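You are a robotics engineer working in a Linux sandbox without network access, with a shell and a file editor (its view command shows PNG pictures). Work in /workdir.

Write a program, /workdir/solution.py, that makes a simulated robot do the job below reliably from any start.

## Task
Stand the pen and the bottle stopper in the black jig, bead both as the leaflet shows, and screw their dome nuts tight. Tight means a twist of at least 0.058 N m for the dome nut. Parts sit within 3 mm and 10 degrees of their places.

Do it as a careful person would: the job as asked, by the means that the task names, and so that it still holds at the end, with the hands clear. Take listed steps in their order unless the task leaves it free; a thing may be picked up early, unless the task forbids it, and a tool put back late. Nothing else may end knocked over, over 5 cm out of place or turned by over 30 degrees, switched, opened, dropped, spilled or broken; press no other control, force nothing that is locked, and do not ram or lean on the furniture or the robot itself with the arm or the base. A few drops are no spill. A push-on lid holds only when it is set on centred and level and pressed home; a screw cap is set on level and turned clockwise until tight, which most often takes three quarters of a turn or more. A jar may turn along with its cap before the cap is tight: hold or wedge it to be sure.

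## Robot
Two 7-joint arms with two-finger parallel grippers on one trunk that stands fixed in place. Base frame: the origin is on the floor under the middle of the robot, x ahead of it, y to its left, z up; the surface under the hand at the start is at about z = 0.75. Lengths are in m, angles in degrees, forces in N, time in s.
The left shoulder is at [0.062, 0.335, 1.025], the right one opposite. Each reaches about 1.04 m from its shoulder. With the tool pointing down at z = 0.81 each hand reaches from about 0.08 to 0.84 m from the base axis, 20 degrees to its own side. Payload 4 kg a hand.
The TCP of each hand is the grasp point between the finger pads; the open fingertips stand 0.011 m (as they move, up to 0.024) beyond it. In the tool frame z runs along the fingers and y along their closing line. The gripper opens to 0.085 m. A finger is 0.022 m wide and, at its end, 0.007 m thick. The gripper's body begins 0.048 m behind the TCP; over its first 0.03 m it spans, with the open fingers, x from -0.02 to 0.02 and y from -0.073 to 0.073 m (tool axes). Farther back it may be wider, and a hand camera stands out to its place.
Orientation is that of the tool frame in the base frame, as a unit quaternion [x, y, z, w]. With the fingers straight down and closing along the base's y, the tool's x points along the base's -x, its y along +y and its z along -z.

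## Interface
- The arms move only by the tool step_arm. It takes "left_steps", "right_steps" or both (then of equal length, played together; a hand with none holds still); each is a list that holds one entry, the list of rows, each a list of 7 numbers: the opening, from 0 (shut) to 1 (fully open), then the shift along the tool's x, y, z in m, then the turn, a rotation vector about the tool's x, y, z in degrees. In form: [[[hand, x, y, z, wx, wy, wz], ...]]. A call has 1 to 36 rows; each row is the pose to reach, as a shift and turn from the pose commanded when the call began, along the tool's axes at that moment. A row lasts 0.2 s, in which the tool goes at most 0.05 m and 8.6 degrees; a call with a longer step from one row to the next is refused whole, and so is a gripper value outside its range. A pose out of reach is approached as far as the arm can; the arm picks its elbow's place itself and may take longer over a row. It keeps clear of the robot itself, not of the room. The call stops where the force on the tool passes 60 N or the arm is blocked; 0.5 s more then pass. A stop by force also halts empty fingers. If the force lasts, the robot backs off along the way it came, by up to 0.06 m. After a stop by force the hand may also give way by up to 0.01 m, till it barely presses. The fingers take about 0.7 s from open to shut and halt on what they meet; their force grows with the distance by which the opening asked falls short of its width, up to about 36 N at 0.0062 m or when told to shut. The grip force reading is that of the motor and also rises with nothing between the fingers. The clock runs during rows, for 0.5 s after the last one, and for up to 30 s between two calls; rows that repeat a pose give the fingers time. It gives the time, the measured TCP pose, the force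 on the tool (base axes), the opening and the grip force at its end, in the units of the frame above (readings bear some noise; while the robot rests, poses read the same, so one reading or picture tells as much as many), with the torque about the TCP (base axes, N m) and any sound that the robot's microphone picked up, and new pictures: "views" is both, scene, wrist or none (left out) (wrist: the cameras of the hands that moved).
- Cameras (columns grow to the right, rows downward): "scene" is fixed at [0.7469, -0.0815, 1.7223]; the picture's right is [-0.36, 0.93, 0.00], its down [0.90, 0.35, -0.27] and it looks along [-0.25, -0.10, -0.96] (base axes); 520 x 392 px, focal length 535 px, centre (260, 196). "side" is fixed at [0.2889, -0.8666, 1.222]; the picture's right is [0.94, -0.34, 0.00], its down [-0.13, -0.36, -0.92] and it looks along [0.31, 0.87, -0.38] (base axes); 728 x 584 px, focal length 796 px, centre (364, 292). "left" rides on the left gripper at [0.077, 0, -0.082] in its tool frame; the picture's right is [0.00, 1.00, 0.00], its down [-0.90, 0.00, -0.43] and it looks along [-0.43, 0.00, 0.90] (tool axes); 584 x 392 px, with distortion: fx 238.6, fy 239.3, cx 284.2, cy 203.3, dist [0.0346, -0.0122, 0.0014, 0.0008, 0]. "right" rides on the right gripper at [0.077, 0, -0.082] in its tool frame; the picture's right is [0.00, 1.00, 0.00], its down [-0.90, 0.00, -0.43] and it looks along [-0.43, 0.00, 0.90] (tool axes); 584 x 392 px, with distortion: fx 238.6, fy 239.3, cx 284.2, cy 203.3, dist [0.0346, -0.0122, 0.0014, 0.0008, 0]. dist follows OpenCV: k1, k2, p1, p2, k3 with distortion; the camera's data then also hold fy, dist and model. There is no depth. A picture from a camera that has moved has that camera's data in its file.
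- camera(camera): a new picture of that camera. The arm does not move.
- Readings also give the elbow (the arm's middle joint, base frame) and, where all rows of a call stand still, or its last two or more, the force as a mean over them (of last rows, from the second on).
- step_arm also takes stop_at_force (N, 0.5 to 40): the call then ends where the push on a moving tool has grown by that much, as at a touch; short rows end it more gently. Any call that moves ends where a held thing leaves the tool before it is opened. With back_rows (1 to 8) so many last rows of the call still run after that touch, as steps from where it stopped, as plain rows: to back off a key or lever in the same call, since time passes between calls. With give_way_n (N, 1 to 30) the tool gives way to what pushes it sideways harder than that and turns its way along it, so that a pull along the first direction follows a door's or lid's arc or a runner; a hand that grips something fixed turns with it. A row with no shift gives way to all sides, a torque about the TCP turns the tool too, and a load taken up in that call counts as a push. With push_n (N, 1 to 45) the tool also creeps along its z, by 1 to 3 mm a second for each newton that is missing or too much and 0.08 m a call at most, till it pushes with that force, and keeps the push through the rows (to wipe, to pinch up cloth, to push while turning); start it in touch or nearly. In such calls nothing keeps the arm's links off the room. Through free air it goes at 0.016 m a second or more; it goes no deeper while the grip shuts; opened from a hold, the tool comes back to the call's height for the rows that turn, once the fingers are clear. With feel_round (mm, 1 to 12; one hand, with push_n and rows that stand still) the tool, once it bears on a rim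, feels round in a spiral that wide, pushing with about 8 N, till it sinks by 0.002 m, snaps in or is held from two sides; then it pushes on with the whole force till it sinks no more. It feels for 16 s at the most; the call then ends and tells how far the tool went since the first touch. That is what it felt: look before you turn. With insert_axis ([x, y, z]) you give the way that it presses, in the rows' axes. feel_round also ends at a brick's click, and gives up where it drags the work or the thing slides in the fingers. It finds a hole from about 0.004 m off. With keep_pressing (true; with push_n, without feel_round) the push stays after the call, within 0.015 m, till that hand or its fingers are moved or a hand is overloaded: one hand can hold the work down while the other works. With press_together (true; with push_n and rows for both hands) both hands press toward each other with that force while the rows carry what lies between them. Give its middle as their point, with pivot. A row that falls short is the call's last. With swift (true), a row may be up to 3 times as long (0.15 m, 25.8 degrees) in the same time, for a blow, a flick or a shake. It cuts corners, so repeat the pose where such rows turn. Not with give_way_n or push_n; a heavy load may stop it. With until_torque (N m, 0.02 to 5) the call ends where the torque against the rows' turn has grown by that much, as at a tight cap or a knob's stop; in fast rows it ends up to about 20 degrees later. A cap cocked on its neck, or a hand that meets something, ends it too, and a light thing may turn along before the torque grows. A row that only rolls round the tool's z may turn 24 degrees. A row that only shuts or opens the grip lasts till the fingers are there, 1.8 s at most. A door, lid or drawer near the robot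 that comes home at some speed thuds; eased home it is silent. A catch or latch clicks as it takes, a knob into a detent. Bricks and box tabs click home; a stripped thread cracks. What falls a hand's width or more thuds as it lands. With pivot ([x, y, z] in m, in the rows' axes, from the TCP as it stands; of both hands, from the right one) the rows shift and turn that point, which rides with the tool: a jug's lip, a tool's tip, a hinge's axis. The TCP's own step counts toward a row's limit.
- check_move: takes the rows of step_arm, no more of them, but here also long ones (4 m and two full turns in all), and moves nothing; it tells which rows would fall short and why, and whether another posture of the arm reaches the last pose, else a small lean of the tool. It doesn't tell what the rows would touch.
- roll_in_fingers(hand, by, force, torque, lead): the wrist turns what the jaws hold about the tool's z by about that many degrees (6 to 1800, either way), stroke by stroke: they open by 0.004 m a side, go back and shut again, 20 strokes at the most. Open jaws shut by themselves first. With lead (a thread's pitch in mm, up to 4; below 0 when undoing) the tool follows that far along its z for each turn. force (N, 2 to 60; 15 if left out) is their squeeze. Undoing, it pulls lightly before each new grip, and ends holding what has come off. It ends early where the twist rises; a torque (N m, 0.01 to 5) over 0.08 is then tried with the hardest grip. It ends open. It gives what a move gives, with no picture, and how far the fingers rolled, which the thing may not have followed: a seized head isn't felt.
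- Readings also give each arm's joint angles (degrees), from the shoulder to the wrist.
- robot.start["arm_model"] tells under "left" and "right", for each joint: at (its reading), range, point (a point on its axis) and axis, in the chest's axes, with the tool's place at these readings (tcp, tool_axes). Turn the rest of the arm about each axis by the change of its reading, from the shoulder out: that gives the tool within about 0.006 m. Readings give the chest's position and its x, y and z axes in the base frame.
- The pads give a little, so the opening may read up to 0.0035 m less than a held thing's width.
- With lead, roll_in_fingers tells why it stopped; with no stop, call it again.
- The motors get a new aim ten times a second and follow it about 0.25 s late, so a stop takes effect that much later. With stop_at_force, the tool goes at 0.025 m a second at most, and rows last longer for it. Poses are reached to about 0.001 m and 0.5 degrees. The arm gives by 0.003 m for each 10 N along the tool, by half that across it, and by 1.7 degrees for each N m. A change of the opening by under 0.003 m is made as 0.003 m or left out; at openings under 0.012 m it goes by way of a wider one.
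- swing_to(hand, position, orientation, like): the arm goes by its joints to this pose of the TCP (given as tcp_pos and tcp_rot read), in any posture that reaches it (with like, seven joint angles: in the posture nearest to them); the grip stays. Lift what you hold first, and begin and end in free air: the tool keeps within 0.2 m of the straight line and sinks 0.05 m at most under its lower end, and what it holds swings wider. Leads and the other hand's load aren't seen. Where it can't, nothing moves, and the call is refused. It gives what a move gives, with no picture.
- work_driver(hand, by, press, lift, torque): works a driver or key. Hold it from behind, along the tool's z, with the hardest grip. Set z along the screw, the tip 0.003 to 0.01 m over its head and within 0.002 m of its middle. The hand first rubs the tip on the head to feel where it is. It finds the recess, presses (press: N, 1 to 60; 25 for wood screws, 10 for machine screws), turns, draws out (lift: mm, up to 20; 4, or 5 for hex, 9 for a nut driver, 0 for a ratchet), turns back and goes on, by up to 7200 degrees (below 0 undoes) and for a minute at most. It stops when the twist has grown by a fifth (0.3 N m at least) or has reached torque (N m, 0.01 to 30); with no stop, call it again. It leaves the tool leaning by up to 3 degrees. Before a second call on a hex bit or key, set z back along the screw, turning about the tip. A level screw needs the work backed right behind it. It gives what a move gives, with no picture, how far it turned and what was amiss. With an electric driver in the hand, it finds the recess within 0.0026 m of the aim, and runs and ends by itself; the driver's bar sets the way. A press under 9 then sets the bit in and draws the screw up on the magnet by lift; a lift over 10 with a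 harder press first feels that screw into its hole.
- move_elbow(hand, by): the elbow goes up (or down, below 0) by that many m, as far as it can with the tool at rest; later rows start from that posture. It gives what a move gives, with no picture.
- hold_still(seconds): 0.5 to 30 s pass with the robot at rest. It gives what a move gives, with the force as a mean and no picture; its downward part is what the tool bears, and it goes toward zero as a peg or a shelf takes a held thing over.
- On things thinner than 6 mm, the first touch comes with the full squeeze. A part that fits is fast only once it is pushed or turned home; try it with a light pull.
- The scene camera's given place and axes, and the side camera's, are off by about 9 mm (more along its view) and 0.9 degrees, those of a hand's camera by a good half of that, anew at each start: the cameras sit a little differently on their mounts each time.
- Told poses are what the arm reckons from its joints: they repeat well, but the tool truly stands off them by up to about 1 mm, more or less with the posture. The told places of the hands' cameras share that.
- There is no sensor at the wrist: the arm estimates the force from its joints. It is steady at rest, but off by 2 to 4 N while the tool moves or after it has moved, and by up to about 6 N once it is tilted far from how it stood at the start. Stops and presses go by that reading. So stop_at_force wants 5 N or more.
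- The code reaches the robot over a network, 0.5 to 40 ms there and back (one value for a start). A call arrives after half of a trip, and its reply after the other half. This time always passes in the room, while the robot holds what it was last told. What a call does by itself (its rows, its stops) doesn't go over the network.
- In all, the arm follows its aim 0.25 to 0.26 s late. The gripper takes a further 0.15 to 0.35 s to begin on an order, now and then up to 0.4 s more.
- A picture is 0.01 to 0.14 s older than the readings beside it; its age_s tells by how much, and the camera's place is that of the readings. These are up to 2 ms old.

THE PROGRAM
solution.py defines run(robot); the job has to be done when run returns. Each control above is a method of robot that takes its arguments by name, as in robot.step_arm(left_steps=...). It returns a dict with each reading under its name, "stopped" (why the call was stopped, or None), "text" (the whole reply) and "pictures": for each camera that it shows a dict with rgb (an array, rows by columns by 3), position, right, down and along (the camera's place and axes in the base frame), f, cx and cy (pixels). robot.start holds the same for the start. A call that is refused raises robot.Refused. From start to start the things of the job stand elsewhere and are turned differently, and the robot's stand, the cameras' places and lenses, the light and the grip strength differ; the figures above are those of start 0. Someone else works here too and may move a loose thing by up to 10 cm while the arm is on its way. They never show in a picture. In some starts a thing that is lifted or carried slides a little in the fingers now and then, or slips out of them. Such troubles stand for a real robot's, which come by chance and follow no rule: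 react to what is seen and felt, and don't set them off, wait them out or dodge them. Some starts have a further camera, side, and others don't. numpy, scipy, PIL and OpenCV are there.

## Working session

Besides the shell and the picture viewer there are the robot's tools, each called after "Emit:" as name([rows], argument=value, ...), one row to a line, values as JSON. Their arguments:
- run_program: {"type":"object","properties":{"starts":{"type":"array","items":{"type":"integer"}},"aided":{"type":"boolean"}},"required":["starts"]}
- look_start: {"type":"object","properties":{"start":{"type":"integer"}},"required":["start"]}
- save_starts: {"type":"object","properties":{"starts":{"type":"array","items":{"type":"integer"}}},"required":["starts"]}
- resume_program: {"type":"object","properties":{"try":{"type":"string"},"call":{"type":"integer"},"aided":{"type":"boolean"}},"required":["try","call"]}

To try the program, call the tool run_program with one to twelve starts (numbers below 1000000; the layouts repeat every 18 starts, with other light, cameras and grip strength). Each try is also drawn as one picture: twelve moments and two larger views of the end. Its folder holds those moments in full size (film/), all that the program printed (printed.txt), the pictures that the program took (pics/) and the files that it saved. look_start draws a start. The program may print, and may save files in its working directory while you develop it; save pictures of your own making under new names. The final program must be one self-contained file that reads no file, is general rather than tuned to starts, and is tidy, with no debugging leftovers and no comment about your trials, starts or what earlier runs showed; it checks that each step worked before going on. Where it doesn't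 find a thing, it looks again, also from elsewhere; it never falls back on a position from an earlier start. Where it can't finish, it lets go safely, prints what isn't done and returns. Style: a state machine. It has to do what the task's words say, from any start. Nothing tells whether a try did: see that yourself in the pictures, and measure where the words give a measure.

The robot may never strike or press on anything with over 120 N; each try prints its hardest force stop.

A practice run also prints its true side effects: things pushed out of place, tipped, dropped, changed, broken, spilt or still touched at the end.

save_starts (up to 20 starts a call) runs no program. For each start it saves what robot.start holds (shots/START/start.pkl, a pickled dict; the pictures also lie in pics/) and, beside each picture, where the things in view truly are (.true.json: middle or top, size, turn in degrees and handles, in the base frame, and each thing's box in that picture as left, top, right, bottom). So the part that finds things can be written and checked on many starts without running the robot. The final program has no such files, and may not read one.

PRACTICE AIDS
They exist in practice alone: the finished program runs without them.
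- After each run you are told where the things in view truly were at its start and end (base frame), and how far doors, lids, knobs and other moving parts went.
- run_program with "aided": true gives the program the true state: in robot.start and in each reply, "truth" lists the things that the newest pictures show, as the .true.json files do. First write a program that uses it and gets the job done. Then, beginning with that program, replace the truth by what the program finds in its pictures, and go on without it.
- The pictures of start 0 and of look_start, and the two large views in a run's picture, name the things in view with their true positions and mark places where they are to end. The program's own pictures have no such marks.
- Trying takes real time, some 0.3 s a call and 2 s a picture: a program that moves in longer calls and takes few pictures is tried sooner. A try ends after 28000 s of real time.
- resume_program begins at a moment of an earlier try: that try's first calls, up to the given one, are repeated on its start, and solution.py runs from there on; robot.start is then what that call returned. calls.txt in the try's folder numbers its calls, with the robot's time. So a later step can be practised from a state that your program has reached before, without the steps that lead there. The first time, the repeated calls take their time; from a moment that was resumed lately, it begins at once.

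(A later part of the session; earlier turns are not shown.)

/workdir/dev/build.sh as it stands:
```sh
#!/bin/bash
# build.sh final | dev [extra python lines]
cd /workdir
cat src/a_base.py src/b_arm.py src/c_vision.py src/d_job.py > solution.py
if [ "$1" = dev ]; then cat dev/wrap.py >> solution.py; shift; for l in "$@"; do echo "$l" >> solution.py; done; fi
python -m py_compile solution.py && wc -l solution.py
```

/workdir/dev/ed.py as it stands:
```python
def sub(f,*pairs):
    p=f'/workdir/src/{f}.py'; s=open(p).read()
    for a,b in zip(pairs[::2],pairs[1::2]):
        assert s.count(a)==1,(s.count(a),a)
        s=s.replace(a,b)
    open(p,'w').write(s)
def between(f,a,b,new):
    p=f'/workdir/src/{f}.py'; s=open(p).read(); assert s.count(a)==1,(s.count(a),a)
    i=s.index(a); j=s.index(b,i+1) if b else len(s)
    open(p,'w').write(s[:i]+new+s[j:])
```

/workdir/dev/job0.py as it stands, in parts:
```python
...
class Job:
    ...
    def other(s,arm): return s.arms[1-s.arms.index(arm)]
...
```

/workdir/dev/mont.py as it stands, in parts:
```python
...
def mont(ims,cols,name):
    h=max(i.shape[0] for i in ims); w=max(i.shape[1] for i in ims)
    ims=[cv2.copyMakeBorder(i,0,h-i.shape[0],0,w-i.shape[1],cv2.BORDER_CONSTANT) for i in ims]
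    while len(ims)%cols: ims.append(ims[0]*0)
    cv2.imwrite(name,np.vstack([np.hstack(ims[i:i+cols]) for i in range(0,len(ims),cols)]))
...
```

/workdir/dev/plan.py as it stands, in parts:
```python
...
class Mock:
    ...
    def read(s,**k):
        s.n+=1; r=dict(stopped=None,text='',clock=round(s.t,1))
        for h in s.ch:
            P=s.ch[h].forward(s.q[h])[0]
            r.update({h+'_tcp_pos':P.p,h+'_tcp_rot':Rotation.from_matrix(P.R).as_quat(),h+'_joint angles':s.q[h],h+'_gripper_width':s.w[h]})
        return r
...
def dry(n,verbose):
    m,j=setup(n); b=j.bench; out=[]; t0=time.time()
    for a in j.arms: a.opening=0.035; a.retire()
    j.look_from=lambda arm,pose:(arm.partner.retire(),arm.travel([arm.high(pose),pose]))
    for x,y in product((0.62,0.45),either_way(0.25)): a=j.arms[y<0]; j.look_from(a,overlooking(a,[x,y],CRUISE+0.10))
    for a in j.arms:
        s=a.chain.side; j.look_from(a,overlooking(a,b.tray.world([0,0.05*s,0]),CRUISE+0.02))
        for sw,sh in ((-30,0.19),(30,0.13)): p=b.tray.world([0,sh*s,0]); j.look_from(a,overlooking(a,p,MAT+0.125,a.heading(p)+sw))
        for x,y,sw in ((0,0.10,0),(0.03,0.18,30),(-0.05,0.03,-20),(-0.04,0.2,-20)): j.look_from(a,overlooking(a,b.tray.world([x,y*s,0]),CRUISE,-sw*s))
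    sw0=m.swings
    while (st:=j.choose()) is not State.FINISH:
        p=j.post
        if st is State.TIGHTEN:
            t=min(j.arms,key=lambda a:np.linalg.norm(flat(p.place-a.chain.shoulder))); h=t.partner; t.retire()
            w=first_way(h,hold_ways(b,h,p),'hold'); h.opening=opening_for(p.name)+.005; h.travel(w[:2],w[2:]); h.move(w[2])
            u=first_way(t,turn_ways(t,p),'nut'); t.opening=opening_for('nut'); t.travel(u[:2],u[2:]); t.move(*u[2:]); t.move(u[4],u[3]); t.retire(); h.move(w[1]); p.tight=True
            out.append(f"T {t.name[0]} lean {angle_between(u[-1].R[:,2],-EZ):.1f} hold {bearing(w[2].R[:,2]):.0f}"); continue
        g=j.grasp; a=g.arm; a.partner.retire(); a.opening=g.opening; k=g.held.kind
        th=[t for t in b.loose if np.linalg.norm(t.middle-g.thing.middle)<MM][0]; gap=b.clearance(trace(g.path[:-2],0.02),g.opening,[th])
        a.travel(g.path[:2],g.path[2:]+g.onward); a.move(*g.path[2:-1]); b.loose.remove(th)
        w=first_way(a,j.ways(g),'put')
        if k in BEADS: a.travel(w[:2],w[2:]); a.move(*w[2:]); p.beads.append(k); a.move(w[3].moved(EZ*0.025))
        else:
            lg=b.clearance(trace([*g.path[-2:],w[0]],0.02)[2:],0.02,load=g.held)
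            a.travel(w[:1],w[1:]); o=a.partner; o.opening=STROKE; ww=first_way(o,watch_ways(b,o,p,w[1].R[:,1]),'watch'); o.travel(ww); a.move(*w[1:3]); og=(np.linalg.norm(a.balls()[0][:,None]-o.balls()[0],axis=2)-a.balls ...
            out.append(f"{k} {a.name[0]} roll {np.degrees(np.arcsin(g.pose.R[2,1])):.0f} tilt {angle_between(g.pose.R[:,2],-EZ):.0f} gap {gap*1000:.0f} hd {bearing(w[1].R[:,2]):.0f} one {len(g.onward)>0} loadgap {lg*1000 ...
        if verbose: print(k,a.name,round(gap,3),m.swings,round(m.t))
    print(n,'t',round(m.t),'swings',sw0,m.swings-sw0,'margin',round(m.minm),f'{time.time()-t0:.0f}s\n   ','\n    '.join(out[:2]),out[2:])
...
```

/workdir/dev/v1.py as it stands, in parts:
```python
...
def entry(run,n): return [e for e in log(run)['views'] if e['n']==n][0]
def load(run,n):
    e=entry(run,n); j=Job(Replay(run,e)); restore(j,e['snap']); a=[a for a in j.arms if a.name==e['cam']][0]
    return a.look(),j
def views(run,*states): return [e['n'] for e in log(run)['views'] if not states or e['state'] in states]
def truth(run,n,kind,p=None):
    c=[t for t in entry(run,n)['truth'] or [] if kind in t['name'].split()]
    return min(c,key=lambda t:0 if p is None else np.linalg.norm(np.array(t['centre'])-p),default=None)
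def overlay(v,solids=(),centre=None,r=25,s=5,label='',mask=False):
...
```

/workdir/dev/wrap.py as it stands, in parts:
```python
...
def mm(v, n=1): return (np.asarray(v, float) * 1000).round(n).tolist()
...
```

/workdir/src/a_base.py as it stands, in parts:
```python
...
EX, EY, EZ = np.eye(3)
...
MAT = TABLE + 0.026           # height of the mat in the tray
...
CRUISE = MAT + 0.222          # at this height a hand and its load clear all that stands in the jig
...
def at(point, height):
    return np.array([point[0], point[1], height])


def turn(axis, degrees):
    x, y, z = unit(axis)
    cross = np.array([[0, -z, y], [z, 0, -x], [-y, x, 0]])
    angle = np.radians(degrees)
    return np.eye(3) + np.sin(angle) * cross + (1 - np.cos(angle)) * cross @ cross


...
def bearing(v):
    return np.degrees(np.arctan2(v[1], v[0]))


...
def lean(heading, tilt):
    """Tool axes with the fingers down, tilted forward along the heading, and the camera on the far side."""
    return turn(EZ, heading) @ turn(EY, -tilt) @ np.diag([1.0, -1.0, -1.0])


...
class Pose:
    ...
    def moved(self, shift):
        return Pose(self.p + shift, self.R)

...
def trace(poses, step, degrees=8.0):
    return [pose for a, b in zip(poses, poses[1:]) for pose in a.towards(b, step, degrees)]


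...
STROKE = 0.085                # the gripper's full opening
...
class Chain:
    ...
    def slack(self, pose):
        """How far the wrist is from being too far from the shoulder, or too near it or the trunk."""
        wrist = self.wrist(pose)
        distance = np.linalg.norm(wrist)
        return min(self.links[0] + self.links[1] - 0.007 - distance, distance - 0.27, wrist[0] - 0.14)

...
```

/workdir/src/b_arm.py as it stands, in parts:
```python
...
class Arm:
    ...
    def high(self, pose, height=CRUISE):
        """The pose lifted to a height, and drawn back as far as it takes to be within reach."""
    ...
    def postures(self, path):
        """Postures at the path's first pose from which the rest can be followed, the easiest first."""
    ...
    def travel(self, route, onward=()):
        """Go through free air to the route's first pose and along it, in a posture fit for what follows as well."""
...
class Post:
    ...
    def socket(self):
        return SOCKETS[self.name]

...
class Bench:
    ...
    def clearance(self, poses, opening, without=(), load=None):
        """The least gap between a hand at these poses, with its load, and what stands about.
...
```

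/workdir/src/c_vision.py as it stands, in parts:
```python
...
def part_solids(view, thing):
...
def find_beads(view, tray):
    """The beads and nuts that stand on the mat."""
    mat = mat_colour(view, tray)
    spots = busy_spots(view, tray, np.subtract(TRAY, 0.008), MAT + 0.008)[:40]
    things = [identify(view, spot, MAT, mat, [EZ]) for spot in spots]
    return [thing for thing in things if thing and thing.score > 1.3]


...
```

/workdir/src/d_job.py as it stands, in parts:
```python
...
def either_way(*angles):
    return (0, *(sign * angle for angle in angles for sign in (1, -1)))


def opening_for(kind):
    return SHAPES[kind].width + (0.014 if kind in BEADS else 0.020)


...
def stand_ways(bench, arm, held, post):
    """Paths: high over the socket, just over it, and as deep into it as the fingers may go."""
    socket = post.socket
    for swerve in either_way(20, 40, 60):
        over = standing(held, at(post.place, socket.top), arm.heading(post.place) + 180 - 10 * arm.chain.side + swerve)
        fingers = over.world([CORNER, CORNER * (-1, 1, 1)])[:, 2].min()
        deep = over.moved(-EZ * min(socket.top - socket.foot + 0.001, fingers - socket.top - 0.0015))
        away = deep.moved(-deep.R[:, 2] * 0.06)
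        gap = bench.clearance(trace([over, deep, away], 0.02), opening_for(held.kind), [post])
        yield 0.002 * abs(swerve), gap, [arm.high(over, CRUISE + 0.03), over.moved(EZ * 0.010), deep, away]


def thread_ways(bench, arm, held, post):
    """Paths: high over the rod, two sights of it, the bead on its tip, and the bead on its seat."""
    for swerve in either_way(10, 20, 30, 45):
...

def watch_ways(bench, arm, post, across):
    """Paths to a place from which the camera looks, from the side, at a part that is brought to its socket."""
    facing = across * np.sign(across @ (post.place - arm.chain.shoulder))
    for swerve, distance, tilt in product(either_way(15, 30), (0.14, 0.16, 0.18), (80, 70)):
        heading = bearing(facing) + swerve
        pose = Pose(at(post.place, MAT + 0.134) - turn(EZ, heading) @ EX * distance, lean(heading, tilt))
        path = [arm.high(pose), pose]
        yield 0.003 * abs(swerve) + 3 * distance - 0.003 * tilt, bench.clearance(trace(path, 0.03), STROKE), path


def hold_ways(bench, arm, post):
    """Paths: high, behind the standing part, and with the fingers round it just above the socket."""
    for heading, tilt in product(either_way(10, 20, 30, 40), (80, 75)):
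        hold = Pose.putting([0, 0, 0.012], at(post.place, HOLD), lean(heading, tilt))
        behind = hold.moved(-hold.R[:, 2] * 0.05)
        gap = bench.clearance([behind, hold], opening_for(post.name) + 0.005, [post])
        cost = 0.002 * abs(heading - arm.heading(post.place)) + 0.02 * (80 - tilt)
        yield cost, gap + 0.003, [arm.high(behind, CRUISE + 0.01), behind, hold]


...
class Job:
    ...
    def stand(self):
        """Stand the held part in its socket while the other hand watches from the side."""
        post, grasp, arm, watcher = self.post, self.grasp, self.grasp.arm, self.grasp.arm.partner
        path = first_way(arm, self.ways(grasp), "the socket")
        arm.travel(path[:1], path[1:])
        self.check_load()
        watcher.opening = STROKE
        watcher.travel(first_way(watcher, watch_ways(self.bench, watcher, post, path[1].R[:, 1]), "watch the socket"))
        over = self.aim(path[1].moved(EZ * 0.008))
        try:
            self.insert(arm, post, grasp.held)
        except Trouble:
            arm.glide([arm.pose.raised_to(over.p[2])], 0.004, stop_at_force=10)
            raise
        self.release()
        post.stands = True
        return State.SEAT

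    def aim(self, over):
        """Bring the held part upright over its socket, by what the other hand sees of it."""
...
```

```bash
cd /workdir && cat > dev/t16.py <<'E'
import sys; sys.argv=['x']; exec(open('/workdir/dev/plan.py').read().split("if __name__")[0])
fw=first_way
def first_way(arm,options,purpose):
    options=list(options)
    if purpose=='put': print([(round(c,2),round(g,3),round(bearing(p[1].R[:,2])),len(arm.postures(p))) for c,g,p in options])
    if purpose=='watch': print([(round(c,2),round(g,3),round(bearing(p[1].R[:,2])),round(min(map(arm.chain.slack,p)),3),len(arm.postures(p))) for c,g,p in options])
    return fw(arm,options,purpose)
try: dry(0,True)
except Trouble as e: print(e)
E
python dev/t16.py 2>&1 | sed 's/np.float64//g' | cut -c1-900 | head -8
```

```text
[(0.0, (0.019), 40, 6), (0.04, (0.019), 60, 0), (0.04, (0.027), 20, 8), (0.08, (0.019), 80, 7), (0.08, (0.037), 0, 8), (0.12, (0.019), 100, 6), (0.12, (0.043), -20, 6)]
[(0.18, (0.104), -50, (-0.018), 0), (0.21, (0.101), -50, (-0.009), 0), (0.24, (0.103), -50, (-0.031), 0), (0.27, (0.1), -50, (-0.023), 0), (0.3, (0.104), -50, (-0.044), 0), (0.33, (0.101), -50, (-0.037), 0), (0.23, (0.102), -35, (-0.066), 0), (0.26, (0.099), -35, (-0.054), 0), (0.29, (0.104), -35, (-0.086), 0), (0.32, (0.102), -35, (-0.074), 0), (0.35, (0.104), -35, (-0.105), 0), (0.38, (0.108), -35, (-0.094), 0), (0.23, (0.103), -65, (0.081), 3), (0.26, (0.1), -65, (0.085), 3), (0.29, (0.104), -65, (0.076), 3), (0.32, (0.101), -65, (0.079), 2), (0.35, (0.104), -65, (0.071), 3), (0.38, (0.102), -65, (0.073), 2), (0.27, (0.097), -20, (-0.028), 0), (0.3, (0.096), -20, (-0.018), 0), (0.33, (0.104), -20, (-0.042), 0), (0.36, (0.106), -20, (-0.033), 0), (0.39, (0.104), -20, (-0.06), 0), (0.42, (0.113), -20, (-0.048), 0), (0.27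, (0.103), -80, (0.196), 8), (0.3, (0.1), -80, (0.195), 7), (0.33, 
pen right 0.008 16 123
[(0.0, (0.046), 33, 0), (0.04, (0.035), 53, 0), (0.04, (0.042), 13, 0), (0.08, (0.033), 73, 7), (0.08, (0.028), -7, 8), (0.12, (0.033), 93, 6), (0.12, (0.005), -27, 6)]
[(0.18, (0.092), -17, (-0.029), 0), (0.21, (0.092), -17, (-0.016), 0), (0.24, (0.103), -17, (-0.049), 0), (0.27, (0.101), -17, (-0.035), 0), (0.3, (0.104), -17, (-0.068), 0), (0.33, (0.108), -17, (-0.054), 0), (0.23, (0.101), -2, (-0.049), 0), (0.26, (0.099), -2, (-0.035), 0), (0.29, (0.104), -2, (-0.069), 0), (0.32, (0.105), -2, (-0.055), 0), (0.35, (0.104), -2, (-0.089), 0), (0.38, (0.114), -2, (-0.075), 0), (0.23, (0.07), -32, (-0.005), 0), (0.26, (0.07), -32, (0.006), 0), (0.29, (0.089), -32, (-0.024), 0), (0.32, (0.089), -32, (-0.012), 0), (0.35, (0.104), -32, (-0.042), 0), (0.38, (0.108), -32, (-0.031), 0), (0.27, (0.104), 13, (-0.039), 0), (0.3, (0.102), 13, (-0.025), 0), (0.33, (0.104), 13, (-0.058), 0), (0.36, (0.109), 13, (-0.045), 0), (0.39, (0.104), 13, (-0.078), 0), (0.42, (0.119), 13, (-0.064), 0), (0.27, (0.05), -47, (-0.006), 0), (0.3, (0.05), -47, (0.006), 0), (0.33, (0.
the left arm has no way to watch
```

```bash
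cd /workdir && python - <<'E'
exec(open('/workdir/dev/ed.py').read())
sub('d_job','product(either_way(15, 30), (0.14, 0.16, 0.18), (80, 70))','product(either_way(15, 30, 45), (0.14, 0.17), (80, 70))',
'''        gap = bench.clearance(trace([over, deep, away], 0.02), opening_for(held.kind), [post])
        yield 0.002 * abs(swerve), gap, [arm.high(over, CRUISE + 0.03), over.moved(EZ * 0.010), deep, away]
''','''        gap = bench.clearance(trace([over, deep, away], 0.02), opening_for(held.kind), [post])
        watching = [cost for cost, pose in watch_poses(arm.partner, post, over) if arm.partner.chain.slack(pose) > 0.02]
        if watching:
            path = [arm.high(over, CRUISE + 0.03), over.moved(EZ * 0.018), deep, away]
            yield 0.002 * abs(swerve) + min(watching), gap, path
''','''        watcher.travel(first_way(watcher, watch_ways(self.bench, watcher, post, path[1].R[:, 1]), "watch the socket"))
        over = self.aim(path[1].moved(EZ * 0.008))
''','''        watcher.travel(first_way(watcher, watch_ways(self.bench, watcher, post, path[1]), "watch the socket"))
        over = self.aim(path[1])
''')
between('d_job','def watch_ways','def hold_ways','''def watch_poses(arm, post, other):
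    """Poses, each with a cost, from which the camera looks across the fingers of the other hand at a socket."""
    facing = other.R[:, 1] * np.sign(other.R[:, 1] @ (post.place - arm.chain.shoulder))
    for swerve, distance, tilt in product(either_way(15, 30, 45), (0.14, 0.17), (80, 70)):
        heading = bearing(facing) + swerve
        pose = Pose(at(post.place, MAT + 0.134) - turn(EZ, heading) @ EX * distance, lean(heading, tilt))
        yield 0.003 * abs(swerve) + 3 * distance - 0.003 * tilt, pose


def watch_ways(bench, arm, post, other):
    for cost, pose in watch_poses(arm, post, other):
        path = [arm.high(pose), pose]
        yield cost, bench.clearance(trace(path, 0.03), STROKE), path


''')
s=open('/workdir/dev/plan.py').read(); open('/workdir/dev/plan.py','w').write(s.replace("w[1].R[:,1]),'watch'","w[1]),'watch'"))
E
(python dev/plan.py 0 1 3 4 5 > /tmp/p1.txt 2>&1 &  python dev/plan.py 17 8 6 9 12 > /tmp/p2.txt 2>&1; wait); cat /tmp/p1.txt /tmp/p2.txt; dev/build.sh dev "STOP = lambda job, state: state is State.CHOOSE and sum(len(p.beads) for p in job.bench.posts.values()) >= 14 and 0 or sum(job.troubles.values()) > 3"
```

```text
0 t 373 swings 9 23 margin 8 14s
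    pen r roll 6 tilt 35 gap 8 hd 20 one True loadgap 43 watch -70 0.14 og 52
    stopper r roll 9 tilt 36 gap 10 hd -7 one True loadgap 56 watch -97 0.14 og 48 ['T r lean 0.0 hold -30', 'T r lean 0.0 hold -10']
1 t 372 swings 12 19 margin 13 14s
    pen r roll 6 tilt 35 gap 8 hd 27 one True loadgap 43 watch -63 0.14 og 52
    stopper r roll 9 tilt 36 gap 10 hd 21 one True loadgap 61 watch -69 0.14 og 48 ['T l lean 0.0 hold 20', 'T r lean 0.0 hold -10']
3 t 379 swings 8 24 margin 7 12s
    pen r roll 6 tilt 35 gap 8 hd 36 one True loadgap 46 watch -54 0.14 og 52
    stopper r roll 12 tilt 46 gap 11 hd 29 one True loadgap 62 watch -61 0.14 og 46 ['T r lean 4.5 hold -30', 'T r lean 0.0 hold -10']
4 t 370 swings 8 22 margin 15 13s
    pen r roll 6 tilt 35 gap 8 hd 34 one True loadgap 43 watch -56 0.14 og 52
    stopper r roll 12 tilt 46 gap 11 hd 27 one True loadgap 61 watch -63 0.14 og 46 ['T r lean 0.0 hold -40', 'T r lean 0.0 hold -10']
5 t 385 swings 10 25 margin 9 13s
    pen r roll 6 tilt 35 gap 8 hd 38 one True loadgap 43 watch -52 0.14 og 52
    stopper r roll 12 tilt 46 gap 11 hd 31 one True loadgap 62 watch -59 0.14 og 46 ['T r lean 0.0 hold -30', 'T r lean 0.0 hold -10']
17 t 374 swings 10 24 margin 7 13s
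    pen r roll 9 tilt 36 gap 6 hd 46 one True loadgap 52 watch -44 0.14 og 52
    stopper r roll 12 tilt 46 gap 11 hd 40 one True loadgap 63 watch -50 0.14 og 46 ['T l lean 0.0 hold 20', 'T l lean 2.5 hold 30']
8 t 387 swings 10 27 margin 10 12s
    pen r roll 6 tilt 35 gap 8 hd 43 one True loadgap 52 watch -47 0.14 og 52
    stopper r roll 12 tilt 46 gap 11 hd 37 one True loadgap 63 watch -53 0.14 og 46 ['T l lean 1.5 hold 20', 'T r lean 4.5 hold -10']
6 t 389 swings 12 26 margin 10 13s
    pen r roll 6 tilt 35 gap 8 hd 41 one True loadgap 43 watch -49 0.14 og 52
    stopper r roll 12 tilt 46 gap 11 hd 35 one True loadgap 63 watch -55 0.14 og 46 ['T l lean 0.0 hold 20', 'T r lean 0.0 hold -10']
9 t 367 swings 9 21 margin 8 13s
    pen r roll 6 tilt 35 gap 8 hd 36 one True loadgap 43 watch -54 0.14 og 52
    stopper r roll 12 tilt 46 gap 11 hd 28 one True loadgap 61 watch -62 0.14 og 46 ['T r lean 0.0 hold -40', 'T r lean 0.0 hold -10']
12 t 360 swings 12 17 margin 9 14s
    pen r roll 6 tilt 35 gap 8 hd 31 one True loadgap 43 watch -59 0.14 og 52
    stopper r roll 9 tilt 36 gap 10 hd 25 one True loadgap 62 watch -65 0.14 og 48 ['T l lean 0.0 hold 20', 'T l lean 0.0 hold 30']
1792 solution.py
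```

Emit:
run_program(starts=[17,2], aided=true)

```text
start 17: the program ran to its end; ended at 714 s after 381 calls; force stops 0; side effects: none; picture: runs/019_start17/film.png
truly, at the start (base frame, m): pen blank middle [0.776, 0.085, 0.794], turned 0.0 degrees; round pink bead middle [0.67, -0.055, 0.783], turned -90.0 degrees; gold spacer middle [0.766, 0.215, 0.78], turned -90.0 degrees; faceted white bead middle [0.695, 0.27, 0.783], turned -90.0 degrees; gold spacer middle [0.647, -0.11, 0.78], turned -90.0 degrees; round purple bead middle [0.743, 0.27, 0.783], turned -90.0 degrees; silver spacer middle [0.622, -0.055, 0.78], turned -90.0 degrees; bottle stopper middle [0.612, 0.072, 0.794], turned -177.0 degrees; silver spacer middle [0.67, 0.215, 0.78], turned -90.0 degrees; round teal bead middle [0.622, 0.215, 0.783], turned -90.0 degrees; gold spacer middle [0.695, -0.11, 0.78], turned -90.0 degrees; faceted blue bead middle [0.718, 0.215, 0.783], turned -90.0 degrees; gold spacer middle [0.743, -0.11, 0.78], turned -90.0 degrees; round yellow bead middle [0.718, -0.055, 0.783], turned -90.0 degrees; dome nut middle [0.647, 0.27, 0.784], turned -90.0 degrees; dome nut middle [0.766, -0.055, 0.784], turned -90.0 degrees
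truly, at the end (base frame, m): pen blank middle [0.696, 0.123, 0.866], turned 12.0 degrees; round pink bead middle [0.696, 0.123, 0.878], turned -91.0 degrees; gold spacer middle [0.695, 0.039, 0.897], turned -85.0 degrees; faceted white bead middle [0.696, 0.124, 0.901], turned -116.0 degrees; gold spacer middle [0.696, 0.123, 0.89], turned -91.0 degrees; round purple bead middle [0.697, 0.124, 0.923], turned -118.0 degrees; silver spacer middle [0.695, 0.039, 0.852], turned -84.0 degrees; bottle stopper middle [0.695, 0.039, 0.856], turned 22.0 degrees; silver spacer middle [0.697, 0.124, 0.935], turned -111.0 degrees; round teal bead middle [0.695, 0.039, 0.863], turned -72.0 degrees; gold spacer middle [0.695, 0.039, 0.875], turned -84.0 degrees; faceted blue bead middle [0.695, 0.039, 0.886], turned -85.0 degrees; gold spacer middle [0.697, 0.124, 0.912], turned -90.0 degrees; round yellow bead middle [0.696, 0.039, 0.908], turned -82.0 degrees; dome nut middle [0.698, 0.123, 0.951], turned -147.0 degrees; dome nut middle [0.766, -0.055, 0.784], turned -90.0 degrees
0 | feel T6.3 (0s)
239 469 choose == pen purple left [742.0, 270.0, 784.0]  (0s)
239 472 locate s2.7 err [-0.2, 0.3, 0.5] tilt 0  (1s)
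241 480 pick w 0.0184 feel f-0.0 (0s)
245 494 thread  post tip [2.8, -0.9] s2.6 err [0.0, 0.2, -0.0] tilt 1 | held [-0.4, 0.0, -0.3] t4 s3.4 err [-0.5, -0.3, -0.1] tilt 0 | feel f-0.1 | feel T5.0 (0s)
255 494 choose == stopper gold left [765.0, 216.0, 780.0]  (0s)
255 496 locate s3.4 err [-0.3, 0.3, 0.0] tilt 0  (1s)
257 505 pick w 0.0137 feel f-0.6 (0s)
262 519 thread  post tip [0.9, -2.5] s2.3 err [-0.7, -0.4, -0.0] tilt 0 | held [0.2, -0.2, 0.1] t12 s3.6 err [-0.3, 0.1, -0.3] tilt 0 | feel f0.2 | feel T5.7 (0s)
272 519 choose == pen silver left [644.0, 271.0, 780.0]  (0s)
272 522 locate   (1s)
274 522 choose == pen silver left [669.0, 216.0, 780.0]  (0s)
274 526 locate s3.1 err [-0.6, 0.6, 0.0] tilt 0  (1s)
276 534 pick w 0.0137 feel f0.7 (0s)
280 547 thread  post tip [2.7, -1.5] s2.8 err [-1.2, -0.3, -0.0] tilt 1 | held [-0.3, -0.0, -0.2] t12 s3.7 err [0.2, -0.2, 0.7] tilt 0 | feel f0.8 | feel T5.1 (0s)
290 547 choose == stopper yellow right [717.0, -55.0, 784.0]  (0s)
290 555 locate s2.7 err [-1.2, -0.3, 0.5] tilt 0  (1s)
293 564 pick w 0.0175 feel f-0.2 (0s)
298 577 thread  post tip [1.4, -3.1] s2.2 err [-0.2, 0.8, -0.0] tilt 1 | held [0.8, -0.2, 0.6] t0 s3.0 err [-0.3, -0.2, 1.4] tilt 0 | feel f-0.0 | feel T6.6 (0s)
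309 577 choose == pen nut left [646.0, 271.0, 784.0]  (0s)
309 585 locate s2.4 err [-0.9, 0.8, 0.5] tilt 0  (1s)
312 594 pick w 0.0149 feel f0.1 (0s)
317 606 thread  post tip [3.8, 0.5] s2.6 err [-0.4, 1.8, -0.0] tilt 1 | held [-0.0, -0.0, 0.0] t16 s3.4 err [-0.7, -0.0, -0.1] tilt 0 | feel T2.5 (0s)
326 606 choose   (0s)
tighten: the pen is not to be seen in its socket
326 633 tighten  reg [-1.7, 1.3, -1.6] s2.0 | feel f-1.2 | post tip [2.6, 1.0] s0.6 err [-1.2, 0.7, -0.0] tilt 1 (1s)
340 633 recover   (0s)
340 652 survey nut:2.4(2) jig [-0.1, -0.8] -0.1 s1.4 | find_jig?TypeError("run.<locals>.<lambda>() got an unexpected keyword argument 'anywhere'") (3s)
349 652 choose   (0s)
tighten: the pen is not to be seen in its socket
349 672 tighten  reg [-0.9, 0.9, -0.7] s1.4 | feel f-0.2 | post tip [1.7, 0.1] s0.7 err [-0.0, 2.3, -0.0] tilt 1 (1s)
360 672 recover   (0s)
360 695 survey nut:1.8(2) jig [1.1, -1.0] -0.6 s1.7 (2s)
370 695 choose   (0s)
tighten: the pen is not to be seen in its socket
370 714 tighten  reg [-0.4, 0.0, -0.4] s1.5 | feel f-0.6 | post tip [1.1, 0.0] s0.7 err [0.2, 0.9, -0.0] tilt 1 (1s)

start 2: the program ran to its end; ended at 176 s after 80 calls; force stops 0; side effects: none; picture: runs/019_start2/film.png
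truly, at the start (base frame, m): pen blank middle [0.676, -0.065, 0.794], turned 0.0 degrees; round pink bead middle [0.57, -0.205, 0.783], turned -90.0 degrees; gold spacer middle [0.666, 0.065, 0.78], turned -90.0 degrees; faceted white bead middle [0.595, 0.12, 0.783], turned -90.0 degrees; gold spacer middle [0.547, -0.26, 0.78], turned -90.0 degrees; round purple bead middle [0.643, 0.12, 0.783], turned -90.0 degrees; silver spacer middle [0.522, -0.205, 0.78], turned -90.0 degrees; bottle stopper middle [0.512, -0.078, 0.794], turned -177.0 degrees; silver spacer middle [0.57, 0.065, 0.78], turned -90.0 degrees; round teal bead middle [0.522, 0.065, 0.783], turned -90.0 degrees; gold spacer middle [0.595, -0.26, 0.78], turned -90.0 degrees; faceted blue bead middle [0.618, 0.065, 0.783], turned -90.0 degrees; gold spacer middle [0.643, -0.26, 0.78], turned -90.0 degrees; round yellow bead middle [0.618, -0.205, 0.783], turned -90.0 degrees; dome nut middle [0.547, 0.12, 0.784], turned -90.0 degrees; dome nut middle [0.666, -0.205, 0.784], turned -90.0 degrees
truly, at the end (base frame, m): pen blank middle [0.521, -0.02, 0.782], turned -150.0 degrees; round pink bead middle [0.57, -0.205, 0.783], turned -90.0 degrees; gold spacer middle [0.666, 0.065, 0.78], turned -90.0 degrees; faceted white bead middle [0.595, 0.12, 0.783], turned -90.0 degrees; gold spacer middle [0.547, -0.26, 0.78], turned -90.0 degrees; round purple bead middle [0.643, 0.12, 0.783], turned -90.0 degrees; silver spacer middle [0.522, -0.205, 0.78], turned -90.0 degrees; bottle stopper middle [0.511, -0.079, 0.794], turned -1.0 degrees; silver spacer middle [0.57, 0.065, 0.78], turned -90.0 degrees; round teal bead middle [0.522, 0.065, 0.783], turned -90.0 degrees; gold spacer middle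 [0.595, -0.26, 0.78], turned -90.0 degrees; faceted blue bead middle [0.618, 0.065, 0.783], turned -90.0 degrees; gold spacer middle [0.643, -0.26, 0.78], turned -90.0 degrees; round yellow bead middle [0.618, -0.205, 0.783], turned -90.0 degrees; dome nut middle [0.547, 0.12, 0.784], turned -90.0 degrees; dome nut middle [0.666, -0.205, 0.784], turned -90.0 degrees
0 52 orient  tray [592.0, -73.0] 0.2 s1.5 | cal [0.8, 3.1, -8.5] [-0.17, -0.11, 1.11] n15 | cal [-7.6, 3.4, 2.5] [0.74, 1.54, 0.36] n4 (10s)
23 64 survey pen~:3.1(2) stop~:2.0(3) silv:3.3(1) silv:3.1(4) gold:3.1(5) gold:3.0(5) gold:3.1(2) gold:3.1(5) teal:3.0(1) purp:2.8(2) yell:3.0(5) pink:2.5(4) whit:3.4(1) blue:2.8(1) nut:1.9(1) nut:1.9(4) find_jig?TypeError("run.<locals>.<lambda>() got an unexpected keyword argument 'anywhere'") (4s)
28 64 choose == pen pen right [674.0, -66.0, 794.0]  (1s)
28 80 locate  long [0.4, -0.2, -7.7] t0.7 s2.6 err [-1.2, -1.6, -8.2] tilt 90 (1s)
34 80 choose == pen pen right [675.0, -67.0, 786.0]  (1s)
34 84 locate s2.6 err [-1.5, -1.3, -7.6] tilt 90 long [-0.3, 0.3, 0.4] t0.4 s2.6 err [-1.5, -1.3, -7.6] tilt 90 (1s)
38 94 pick w 0.0109 feel f-0.1 (0s)
43 121 stand  reg [-5.4, 1.0, 1.2] s1.3 | long [-10.1, 3.7, -0.0] t1.0 s1.8 err [-3.4, 1.5, 1.0] tilt 0 | reg [-5.4, 1.0, 1.2] s1.2 | long [0.2, -0.1, -0.2] t0.1 s1.7 err [-3.9, 1.3, 1.0] tilt 1 | feel f0.3 (1s)
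seat: the pen doesn't stand
56 122 seat  reg [-5.8, 1.0, 1.4] s1.1 | post tip [-0.4, 0.1] s0.5 err [-5.5, -45.2, 70.0] tilt 87 | proud 2.1 (0s)
58 122 recover   (0s)
58 144 survey pen~:2.8(13) stop~:2.2(11) whit:3.8(0) gold:3.2(1) purp:2.8(1) nut:2.1(1) silv:3.3(5) silv:2.2(17) gold:3.0(5) gold:3.0(2) yell:3.6(5) gold:3.0(3) nut:2.3(5) pink:3.1(4) teal:3.0(18) blue:2.8(17) nut:1.4(57) jig [1.2, -5.9] 56.7 s1.2 | find_jig?TypeError("run.<locals>.<lambda>() got an unexpected keyword argument 'anywhere'") (4s)
choose: there is no way to take the pen
67 144 choose   (0s)
67 144 recover   (0s)
67 166 survey pen~:2.7(12) stop~:2.3(2) gold:3.3(5) gold:2.9(4) silv:2.9(4) gold:3.1(4) silv:2.9(3) gold:3.0(6) teal:3.2(2) purp:2.8(4) pink:2.7(4) yell:3.2(5) blue:3.0(3) nut:1.9(3) whit:3.4(3) nut:2.0(5) jig [-1.9, -2.2] -0.1 s1.7 (3s)
choose: there is no way to take the pen
75 166 choose   (0s)
75 166 recover   (0s)
75 176 survey pen~:2.8(12) stop~:2.1(10) gold:2.9(4) whit:3.6(3) purp:2.8(3) nut:2.0(2) gold:3.3(6) silv:2.5(18) gold:3.1(4) silv:3.1(3) gold:3.1(3) gold:1.7(19) teal:2.9(17) yell:3.3(6) pink:2.7(4) nut:2.3(7) blue:2.8(18) nut:1.4(24) jig [0.5, -0.2] -0.4 s1.2 | find_jig?TypeError("run.<locals>.<lambda>() got an unexpected keyword argument 'anywhere'") (4s)
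choose: there is no way to take the pen
80 176 choose   (0s)
```

```bash
cd /workdir && head -c 5000 runs/019_start17/printed.txt; cat > dev/t17.py <<'E'
exec(open('/workdir/dev/v1.py').read())
run='019_start2'; ims=[]
for n in views(run,'orient')[1:]:
    v,j=load(run,n); T=Pose(np.array([.592,-.07,0]),np.eye(3)); B=find_beads(v,T)
    ims.append(overlay(v,[part_solids(v,t) for t in B],s=1,label=f'{n} {entry(run,n)["cam"]}'))
    print(n,[(t.kind,round(float(t.score),1),mm((t.middle-truth(run,n,t.kind,t.middle)['centre'])[:2],0)) for t in B])
mont(ims,3,'/workdir/v/a.png')
E
python dev/t17.py
```

```text
0 54 orient  tray [694.0, 77.0] -0.0 s2.4 | cal [0.4, 1.0, -4.4] [-0.58, -0.1, 0.12] n14 | cal [2.4, 0.1, 1.6] [-0.62, -0.48, -0.39] n11 (10s)
23 67 survey pen~:3.3(2) stop~:2.4(1) gold:3.6(3) silv:3.6(1) silv:3.3(2) gold:3.4(3) gold:3.4(3) gold:3.3(2) yell:2.8(3) whit:3.9(1) pink:2.8(2) teal:3.2(1) purp:3.0(1) blue:3.2(1) nut:2.2(1) nut:2.0(3) find_jig?TypeError("run.<locals>.<lambda>() got an unexpected keyword argument 'anywhere'") (3s)
28 67 choose == pen pen right [775.0, 86.0, 794.0]  (0s)
28 82 locate  long [1.0, -1.5, -4.5] t5.0 s3.2 err [0.9, 0.1, -7.3] tilt 90 (1s)
35 82 choose == pen pen right [777.0, 85.0, 787.0]  (0s)
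35 87 locate s3.1 err [0.6, -0.2, -9.5] tilt 90 long [-0.1, -0.2, -3.0] t1.5 s3.1 err [0.6, -0.2, -9.5] tilt 90 (1s)
39 95 pick w 0.0108 feel f0.3 (0s)
43 122 stand  reg [0.2, -0.1, 0.3] s2.0 | long [-8.0, -3.9, -0.9] t3.2 s2.0 err [-1.9, -0.4, 0.3] tilt 4 | reg [0.2, 0.0, 0.1] s1.7 | long [0.9, 0.5, -0.4] t0.4 s1.9 err [-1.5, 0.6, 0.2] tilt 0 | feel f-0.1 (1s)
57 132 seat  reg [0.3, -0.3, 0.5] s1.9 | post tip [1.2, 0.6] s2.0 err [-1.8, 0.4, -0.0] tilt 0 | proud -4.2 (0s)
62 132 choose == stopper stopper right [611.0, 72.0, 794.0]  (1s)
62 139 locate s1.8 err [-0.0, -1.6, 1.2] tilt 90 long [0.9, -1.3, 2.0] t1.7 s1.8 err [-0.0, -1.6, 1.2] tilt 90 (1s)
66 148 pick w 0.0236 feel f-0.3 (0s)
   ! 81 187.6 the right tool went since the first touch: [-0.0013, 0.0003, -0.0021]
   ! 82 204.3 the right tool went since the first touch: [-0.0001, 0.0003, 0.0]
71 206 stand  reg [-0.3, -1.1, 0.8] s2.0 | long [0.5, 0.4, -0.7] t0.9 s2.0 err [-1.6, -0.7, 1.4] tilt 2 | feel T4.5 (0s)
seat: the right arm falls short of its aim
83 207 seat   (0s)
84 207 recover   (0s)
84 234 survey whit:4.0(2) gold:3.4(2) purp:2.8(2) nut:2.0(1) silv:3.2(3) silv:2.3(5) gold:2.9(3) nut:2.4(3) gold:2.4(3) yell:3.5(3) pink:3.0(3) gold:2.7(2) teal:2.9(4) blue:2.5(5) jig [-0.9, 0.3] 0.8 s1.0 | find_jig?TypeError("run.<locals>.<lambda>() got an unexpected keyword argument 'anywhere'") (2s)
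96 234 choose == pen pink right [667.0, -56.0, 784.0]  (0s)
96 239 locate s3.3 err [-0.6, -0.3, 0.5] tilt 0  (1s)
98 248 pick w 0.0175 feel f-0.5 (0s)
103 264 thread  post tip [1.3, -2.4] s2.2 err [-0.6, -0.1, -0.0] tilt 0 | held [-0.1, -0.0, -0.1] t0 s2.4 err [-0.3, 0.3, 0.2] tilt 0 | feel f0.3 | feel T4.8 (0s)
113 264 choose == stopper silver right [620.0, -56.0, 780.0]  (0s)
113 267 locate s2.9 err [-1.1, 0.4, 0.0] tilt 0  (1s)
115 276 pick w 0.0132 feel f-1.2 (0s)
120 292 thread  post tip [-0.4, -1.1] s2.5 err [-0.4, 0.7, -0.0] tilt 1 | held [0.1, -0.4, 0.1] t12 s3.0 err [-0.8, 0.3, -0.3] tilt 1 | feel f0.3 | feel T5.4 (0s)
131 292 choose == pen gold right [646.0, -109.0, 780.0]  (1s)
131 296 locate s3.4 err [-1.0, 0.4, 0.0] tilt 0  (1s)
133 304 pick w 0.0127 feel f-0.1 (0s)
137 320 thread  post tip [-0.6, -0.9] s2.2 err [-2.0, 2.2, -0.0] tilt 0 | held [-0.1, -0.4, -0.1] t12 s2.4 err [-0.6, 0.1, 0.0] tilt 1 | feel f-0.3 | feel T4.4 (0s)
148 320 choose == stopper teal left [618.0, 213.0, 784.0]  (0s)
148 328 locate s3.1 err [-0.7, 0.4, 0.5] tilt 0  (1s)
151 337 pick w 0.0184 feel f0.2 (0s)
156 354 thread  post tip [0.8, -1.4] s2.8 err [-0.8, 0.2, -0.0] tilt 0 | held [0.0, -0.7, 0.0] t0 s2.8 err [-0.5, 1.3, 0.2] tilt 0 | feel f-0.3 | feel T6.2 (0s)
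167 354 choose == pen white left [694.0, 270.0, 783.0]  (0s)
167 357 locate s4.3 err [-0.6, 0.4, 0.0] tilt 0  (1s)
169 366 pick w 0.0168 feel f-0.2 (0s)
174 381 thread  post tip [0.1, 0.5] s2.6 err [-0.4, 0.0, -0.0] tilt 1 | held [-0.5, 0.0, -0.4] t4 s2.0 err [-1.2, 0.1, 0.7] tilt 0 | feel f0.2 | feel T4.9 (0s)
185 381 choose == stopper gold right [693.0, -109.0, 780.0]  (0s)
185 388 locate s3.5 err [-0.8, 0.1, 0.0] tilt 0  (1s)
188 396 pick w 0.0132 feel f0.6 (0s)
192 412 thread  post tip [0.9, -2.5] s2.3 err [0.3, -0.0, -0.0] tilt 0 | held [-0.1, 0.0, -0.1] t12 s3.4 err [-0.6, -0.1, 1.1] tilt 0 | feel f-0.5 | feel T6.5 (0s)
203 412 choose == pen gold right [741.0, -110.0, 780.0]  (0s)
203 414 locate s3.4 err [-0.8, 0.1, 0.0] tilt 0  (1s)
205 422 pick w 0.0132 feel f0.5 (0s)
209 437 thread  post tip [2.2, -1.2] s2.5 err [-0.1, 0.4, -0.0] tilt 1 | held [0.3, -0.4, 0.3] t12 s2.7 err [0.1, -0.1, -0.3] tilt 0 | feel f0.5 | feel T5.2 (0s)
220 437 choose == stopper blue left [717.0, 216.0, 783.0]  (0s)
220 445 locate s2.9 err [-1.1, 0.4, 0.0] tilt 0  (1s)
223 454 pick w 0.0168 feel f0.3 (0s)
228 469 thread  post tip [0.9, -1.6] s2.9 err [0.4, 0.3, -0.0] tilt 0 | held [0.8, -0.2, 0.6] t4 s2.8 err [-0.7, 0.2, 0.5] tilt 0 | feel f-0.0 | feel T6.3 (0s)
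239 469 choose == pen purple left [742.0, 270.0, 784.0]  (0s)
239 472 locate s2.7 err [-0.2, 0.3, 0.5] tilt 0  (1s)
241 480 pick w 0.0184 feel f-0.0 (0s)
245 494 thread  post tip [2.8, -0.9] s2.6 err [0.0, 0.2, -0.0] tilt 1 | held [-0.4, 0.0, -0.3] t4 s3.4 err [-0.5, -0.3, -0.1] tilt 0 | feel f-0.1 | feel T5.0 (0s)
255 494 choose == stopper gold left [765.0, 216.0, 780.0]  (0s)
255 496 locate s3.4 err [-0.3, 0.3, 0.0] tilt 0  (1s)
257 505 pick w 0.0137 12 [('silver', 3.1, [4.0, 5.0]), ('gold', 3.0, [4.0, 7.0]), ('gold', 3.0, [-2.0, -2.0]), ('gold', 3.0, [3.0, 7.0]), ('silver', 2.9, [1.0, -2.0]), ('gold', 3.0, [1.0, 7.0]), ('teal', 3.1, [2.0, -2.0]), ('blue', 2.7, [-0.0, -2.0]), ('purple', 2.8, [-1.0, -3.0]), ('white', 3.5, [-1.0, -3.0]), ('yellow', 3.0, [1.0, 6.0]), ('pink', 2.6, [2.0, 5.0]), ('nut', 2.0, [0.0, 6.0]), ('nut', 1.5, [2.0, -4.0]), ('nut', 1.9, [-34.0, -185.0]), ('nut', 1.9, [-33.0, -153.0])]
14 [('silver', 3.0, [4.0, 0.0]), ('white', 3.9, [3.0, -2.0]), ('gold', 3.1, [-0.0, 0.0]), ('teal', 2.7, [5.0, -1.0]), ('nut', 2.3, [5.0, -2.0]), ('purple', 2.5, [0.0, -2.0]), ('blue', 2.6, [2.0, -0.0]), ('nut', 1.7, [-30.0, -160.0])]
16 [('silver', 2.9, [2.0, -1.0]), ('silver', 2.1, [6.0, 10.0]), ('gold', 3.0, [-2.0, 0.0]), ('teal', 2.4, [4.0, -1.0]), ('white', 3.5, [1.0, -2.0]), ('blue', 2.8, [0.0, -0.0]), ('purple', 2.6, [-1.0, -2.0]), ('pink', 2.0, [4.0, 11.0]), ('yellow', 1.7, [2.0, 11.0]), ('nut', 1.9, [4.0, -3.0]), ('nut', 1.8, [-33.0, -156.0]), ('nut', 1.5, [-35.0, -190.0]), ('nut', 1.5, [-35.0, -190.0]), ('nut', 1.8, [-33.0, -156.0])]
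19 [('silver', 3.5, [-2.0, 1.0]), ('gold', 3.5, [-4.0, -4.0]), ('silver', 3.4, [-1.0, -4.0]), ('gold', 3.5, [-5.0, 2.0]), ('gold', 3.5, [-4.0, 2.0]), ('gold', 3.4, [-2.0, 3.0]), ('teal', 3.3, [-1.0, -3.0]), ('yellow', 3.6, [-4.0, 1.0]), ('blue', 3.2, [-2.0, -4.0]), ('white', 4.1, [-2.0, -4.0]), ('purple', 2.9, [-3.0, -4.0]), ('nut', 2.0, [-1.0, -5.0]), ('pink', 2.9, [-3.0, 1.0]), ('nut', 2.2, [-4.0, 0.0]), ('nut', 1.7, [-38.0, -150.0]), ('nut', 1.7, [-33.0, -181.0])]
21 [('gold', 3.6, [-4.0, -0.0]), ('gold', 3.6, [-0.0, -0.0]), ('gold', 3.5, [-2.0, -0.0]), ('pink', 3.1, [-1.0, -2.0]), ('yellow', 3.6, [-2.0, -2.0]), ('nut', 2.6, [-3.0, -2.0]), ('nut', 2.1, [-33.0, -173.0])]
23 [('gold', 3.6, [-4.0, -1.0]), ('gold', 3.7, [-2.0, -1.0]), ('gold', 3.4, [-1.0, -1.0]), ('yellow', 3.8, [-3.0, -3.0]), ('pink', 3.2, [-1.0, -2.0]), ('nut', 2.8, [-4.0, -3.0]), ('nut', 1.7, [-33.0, -178.0]), ('nut', 1.7, [-40.0, -177.0])]
```

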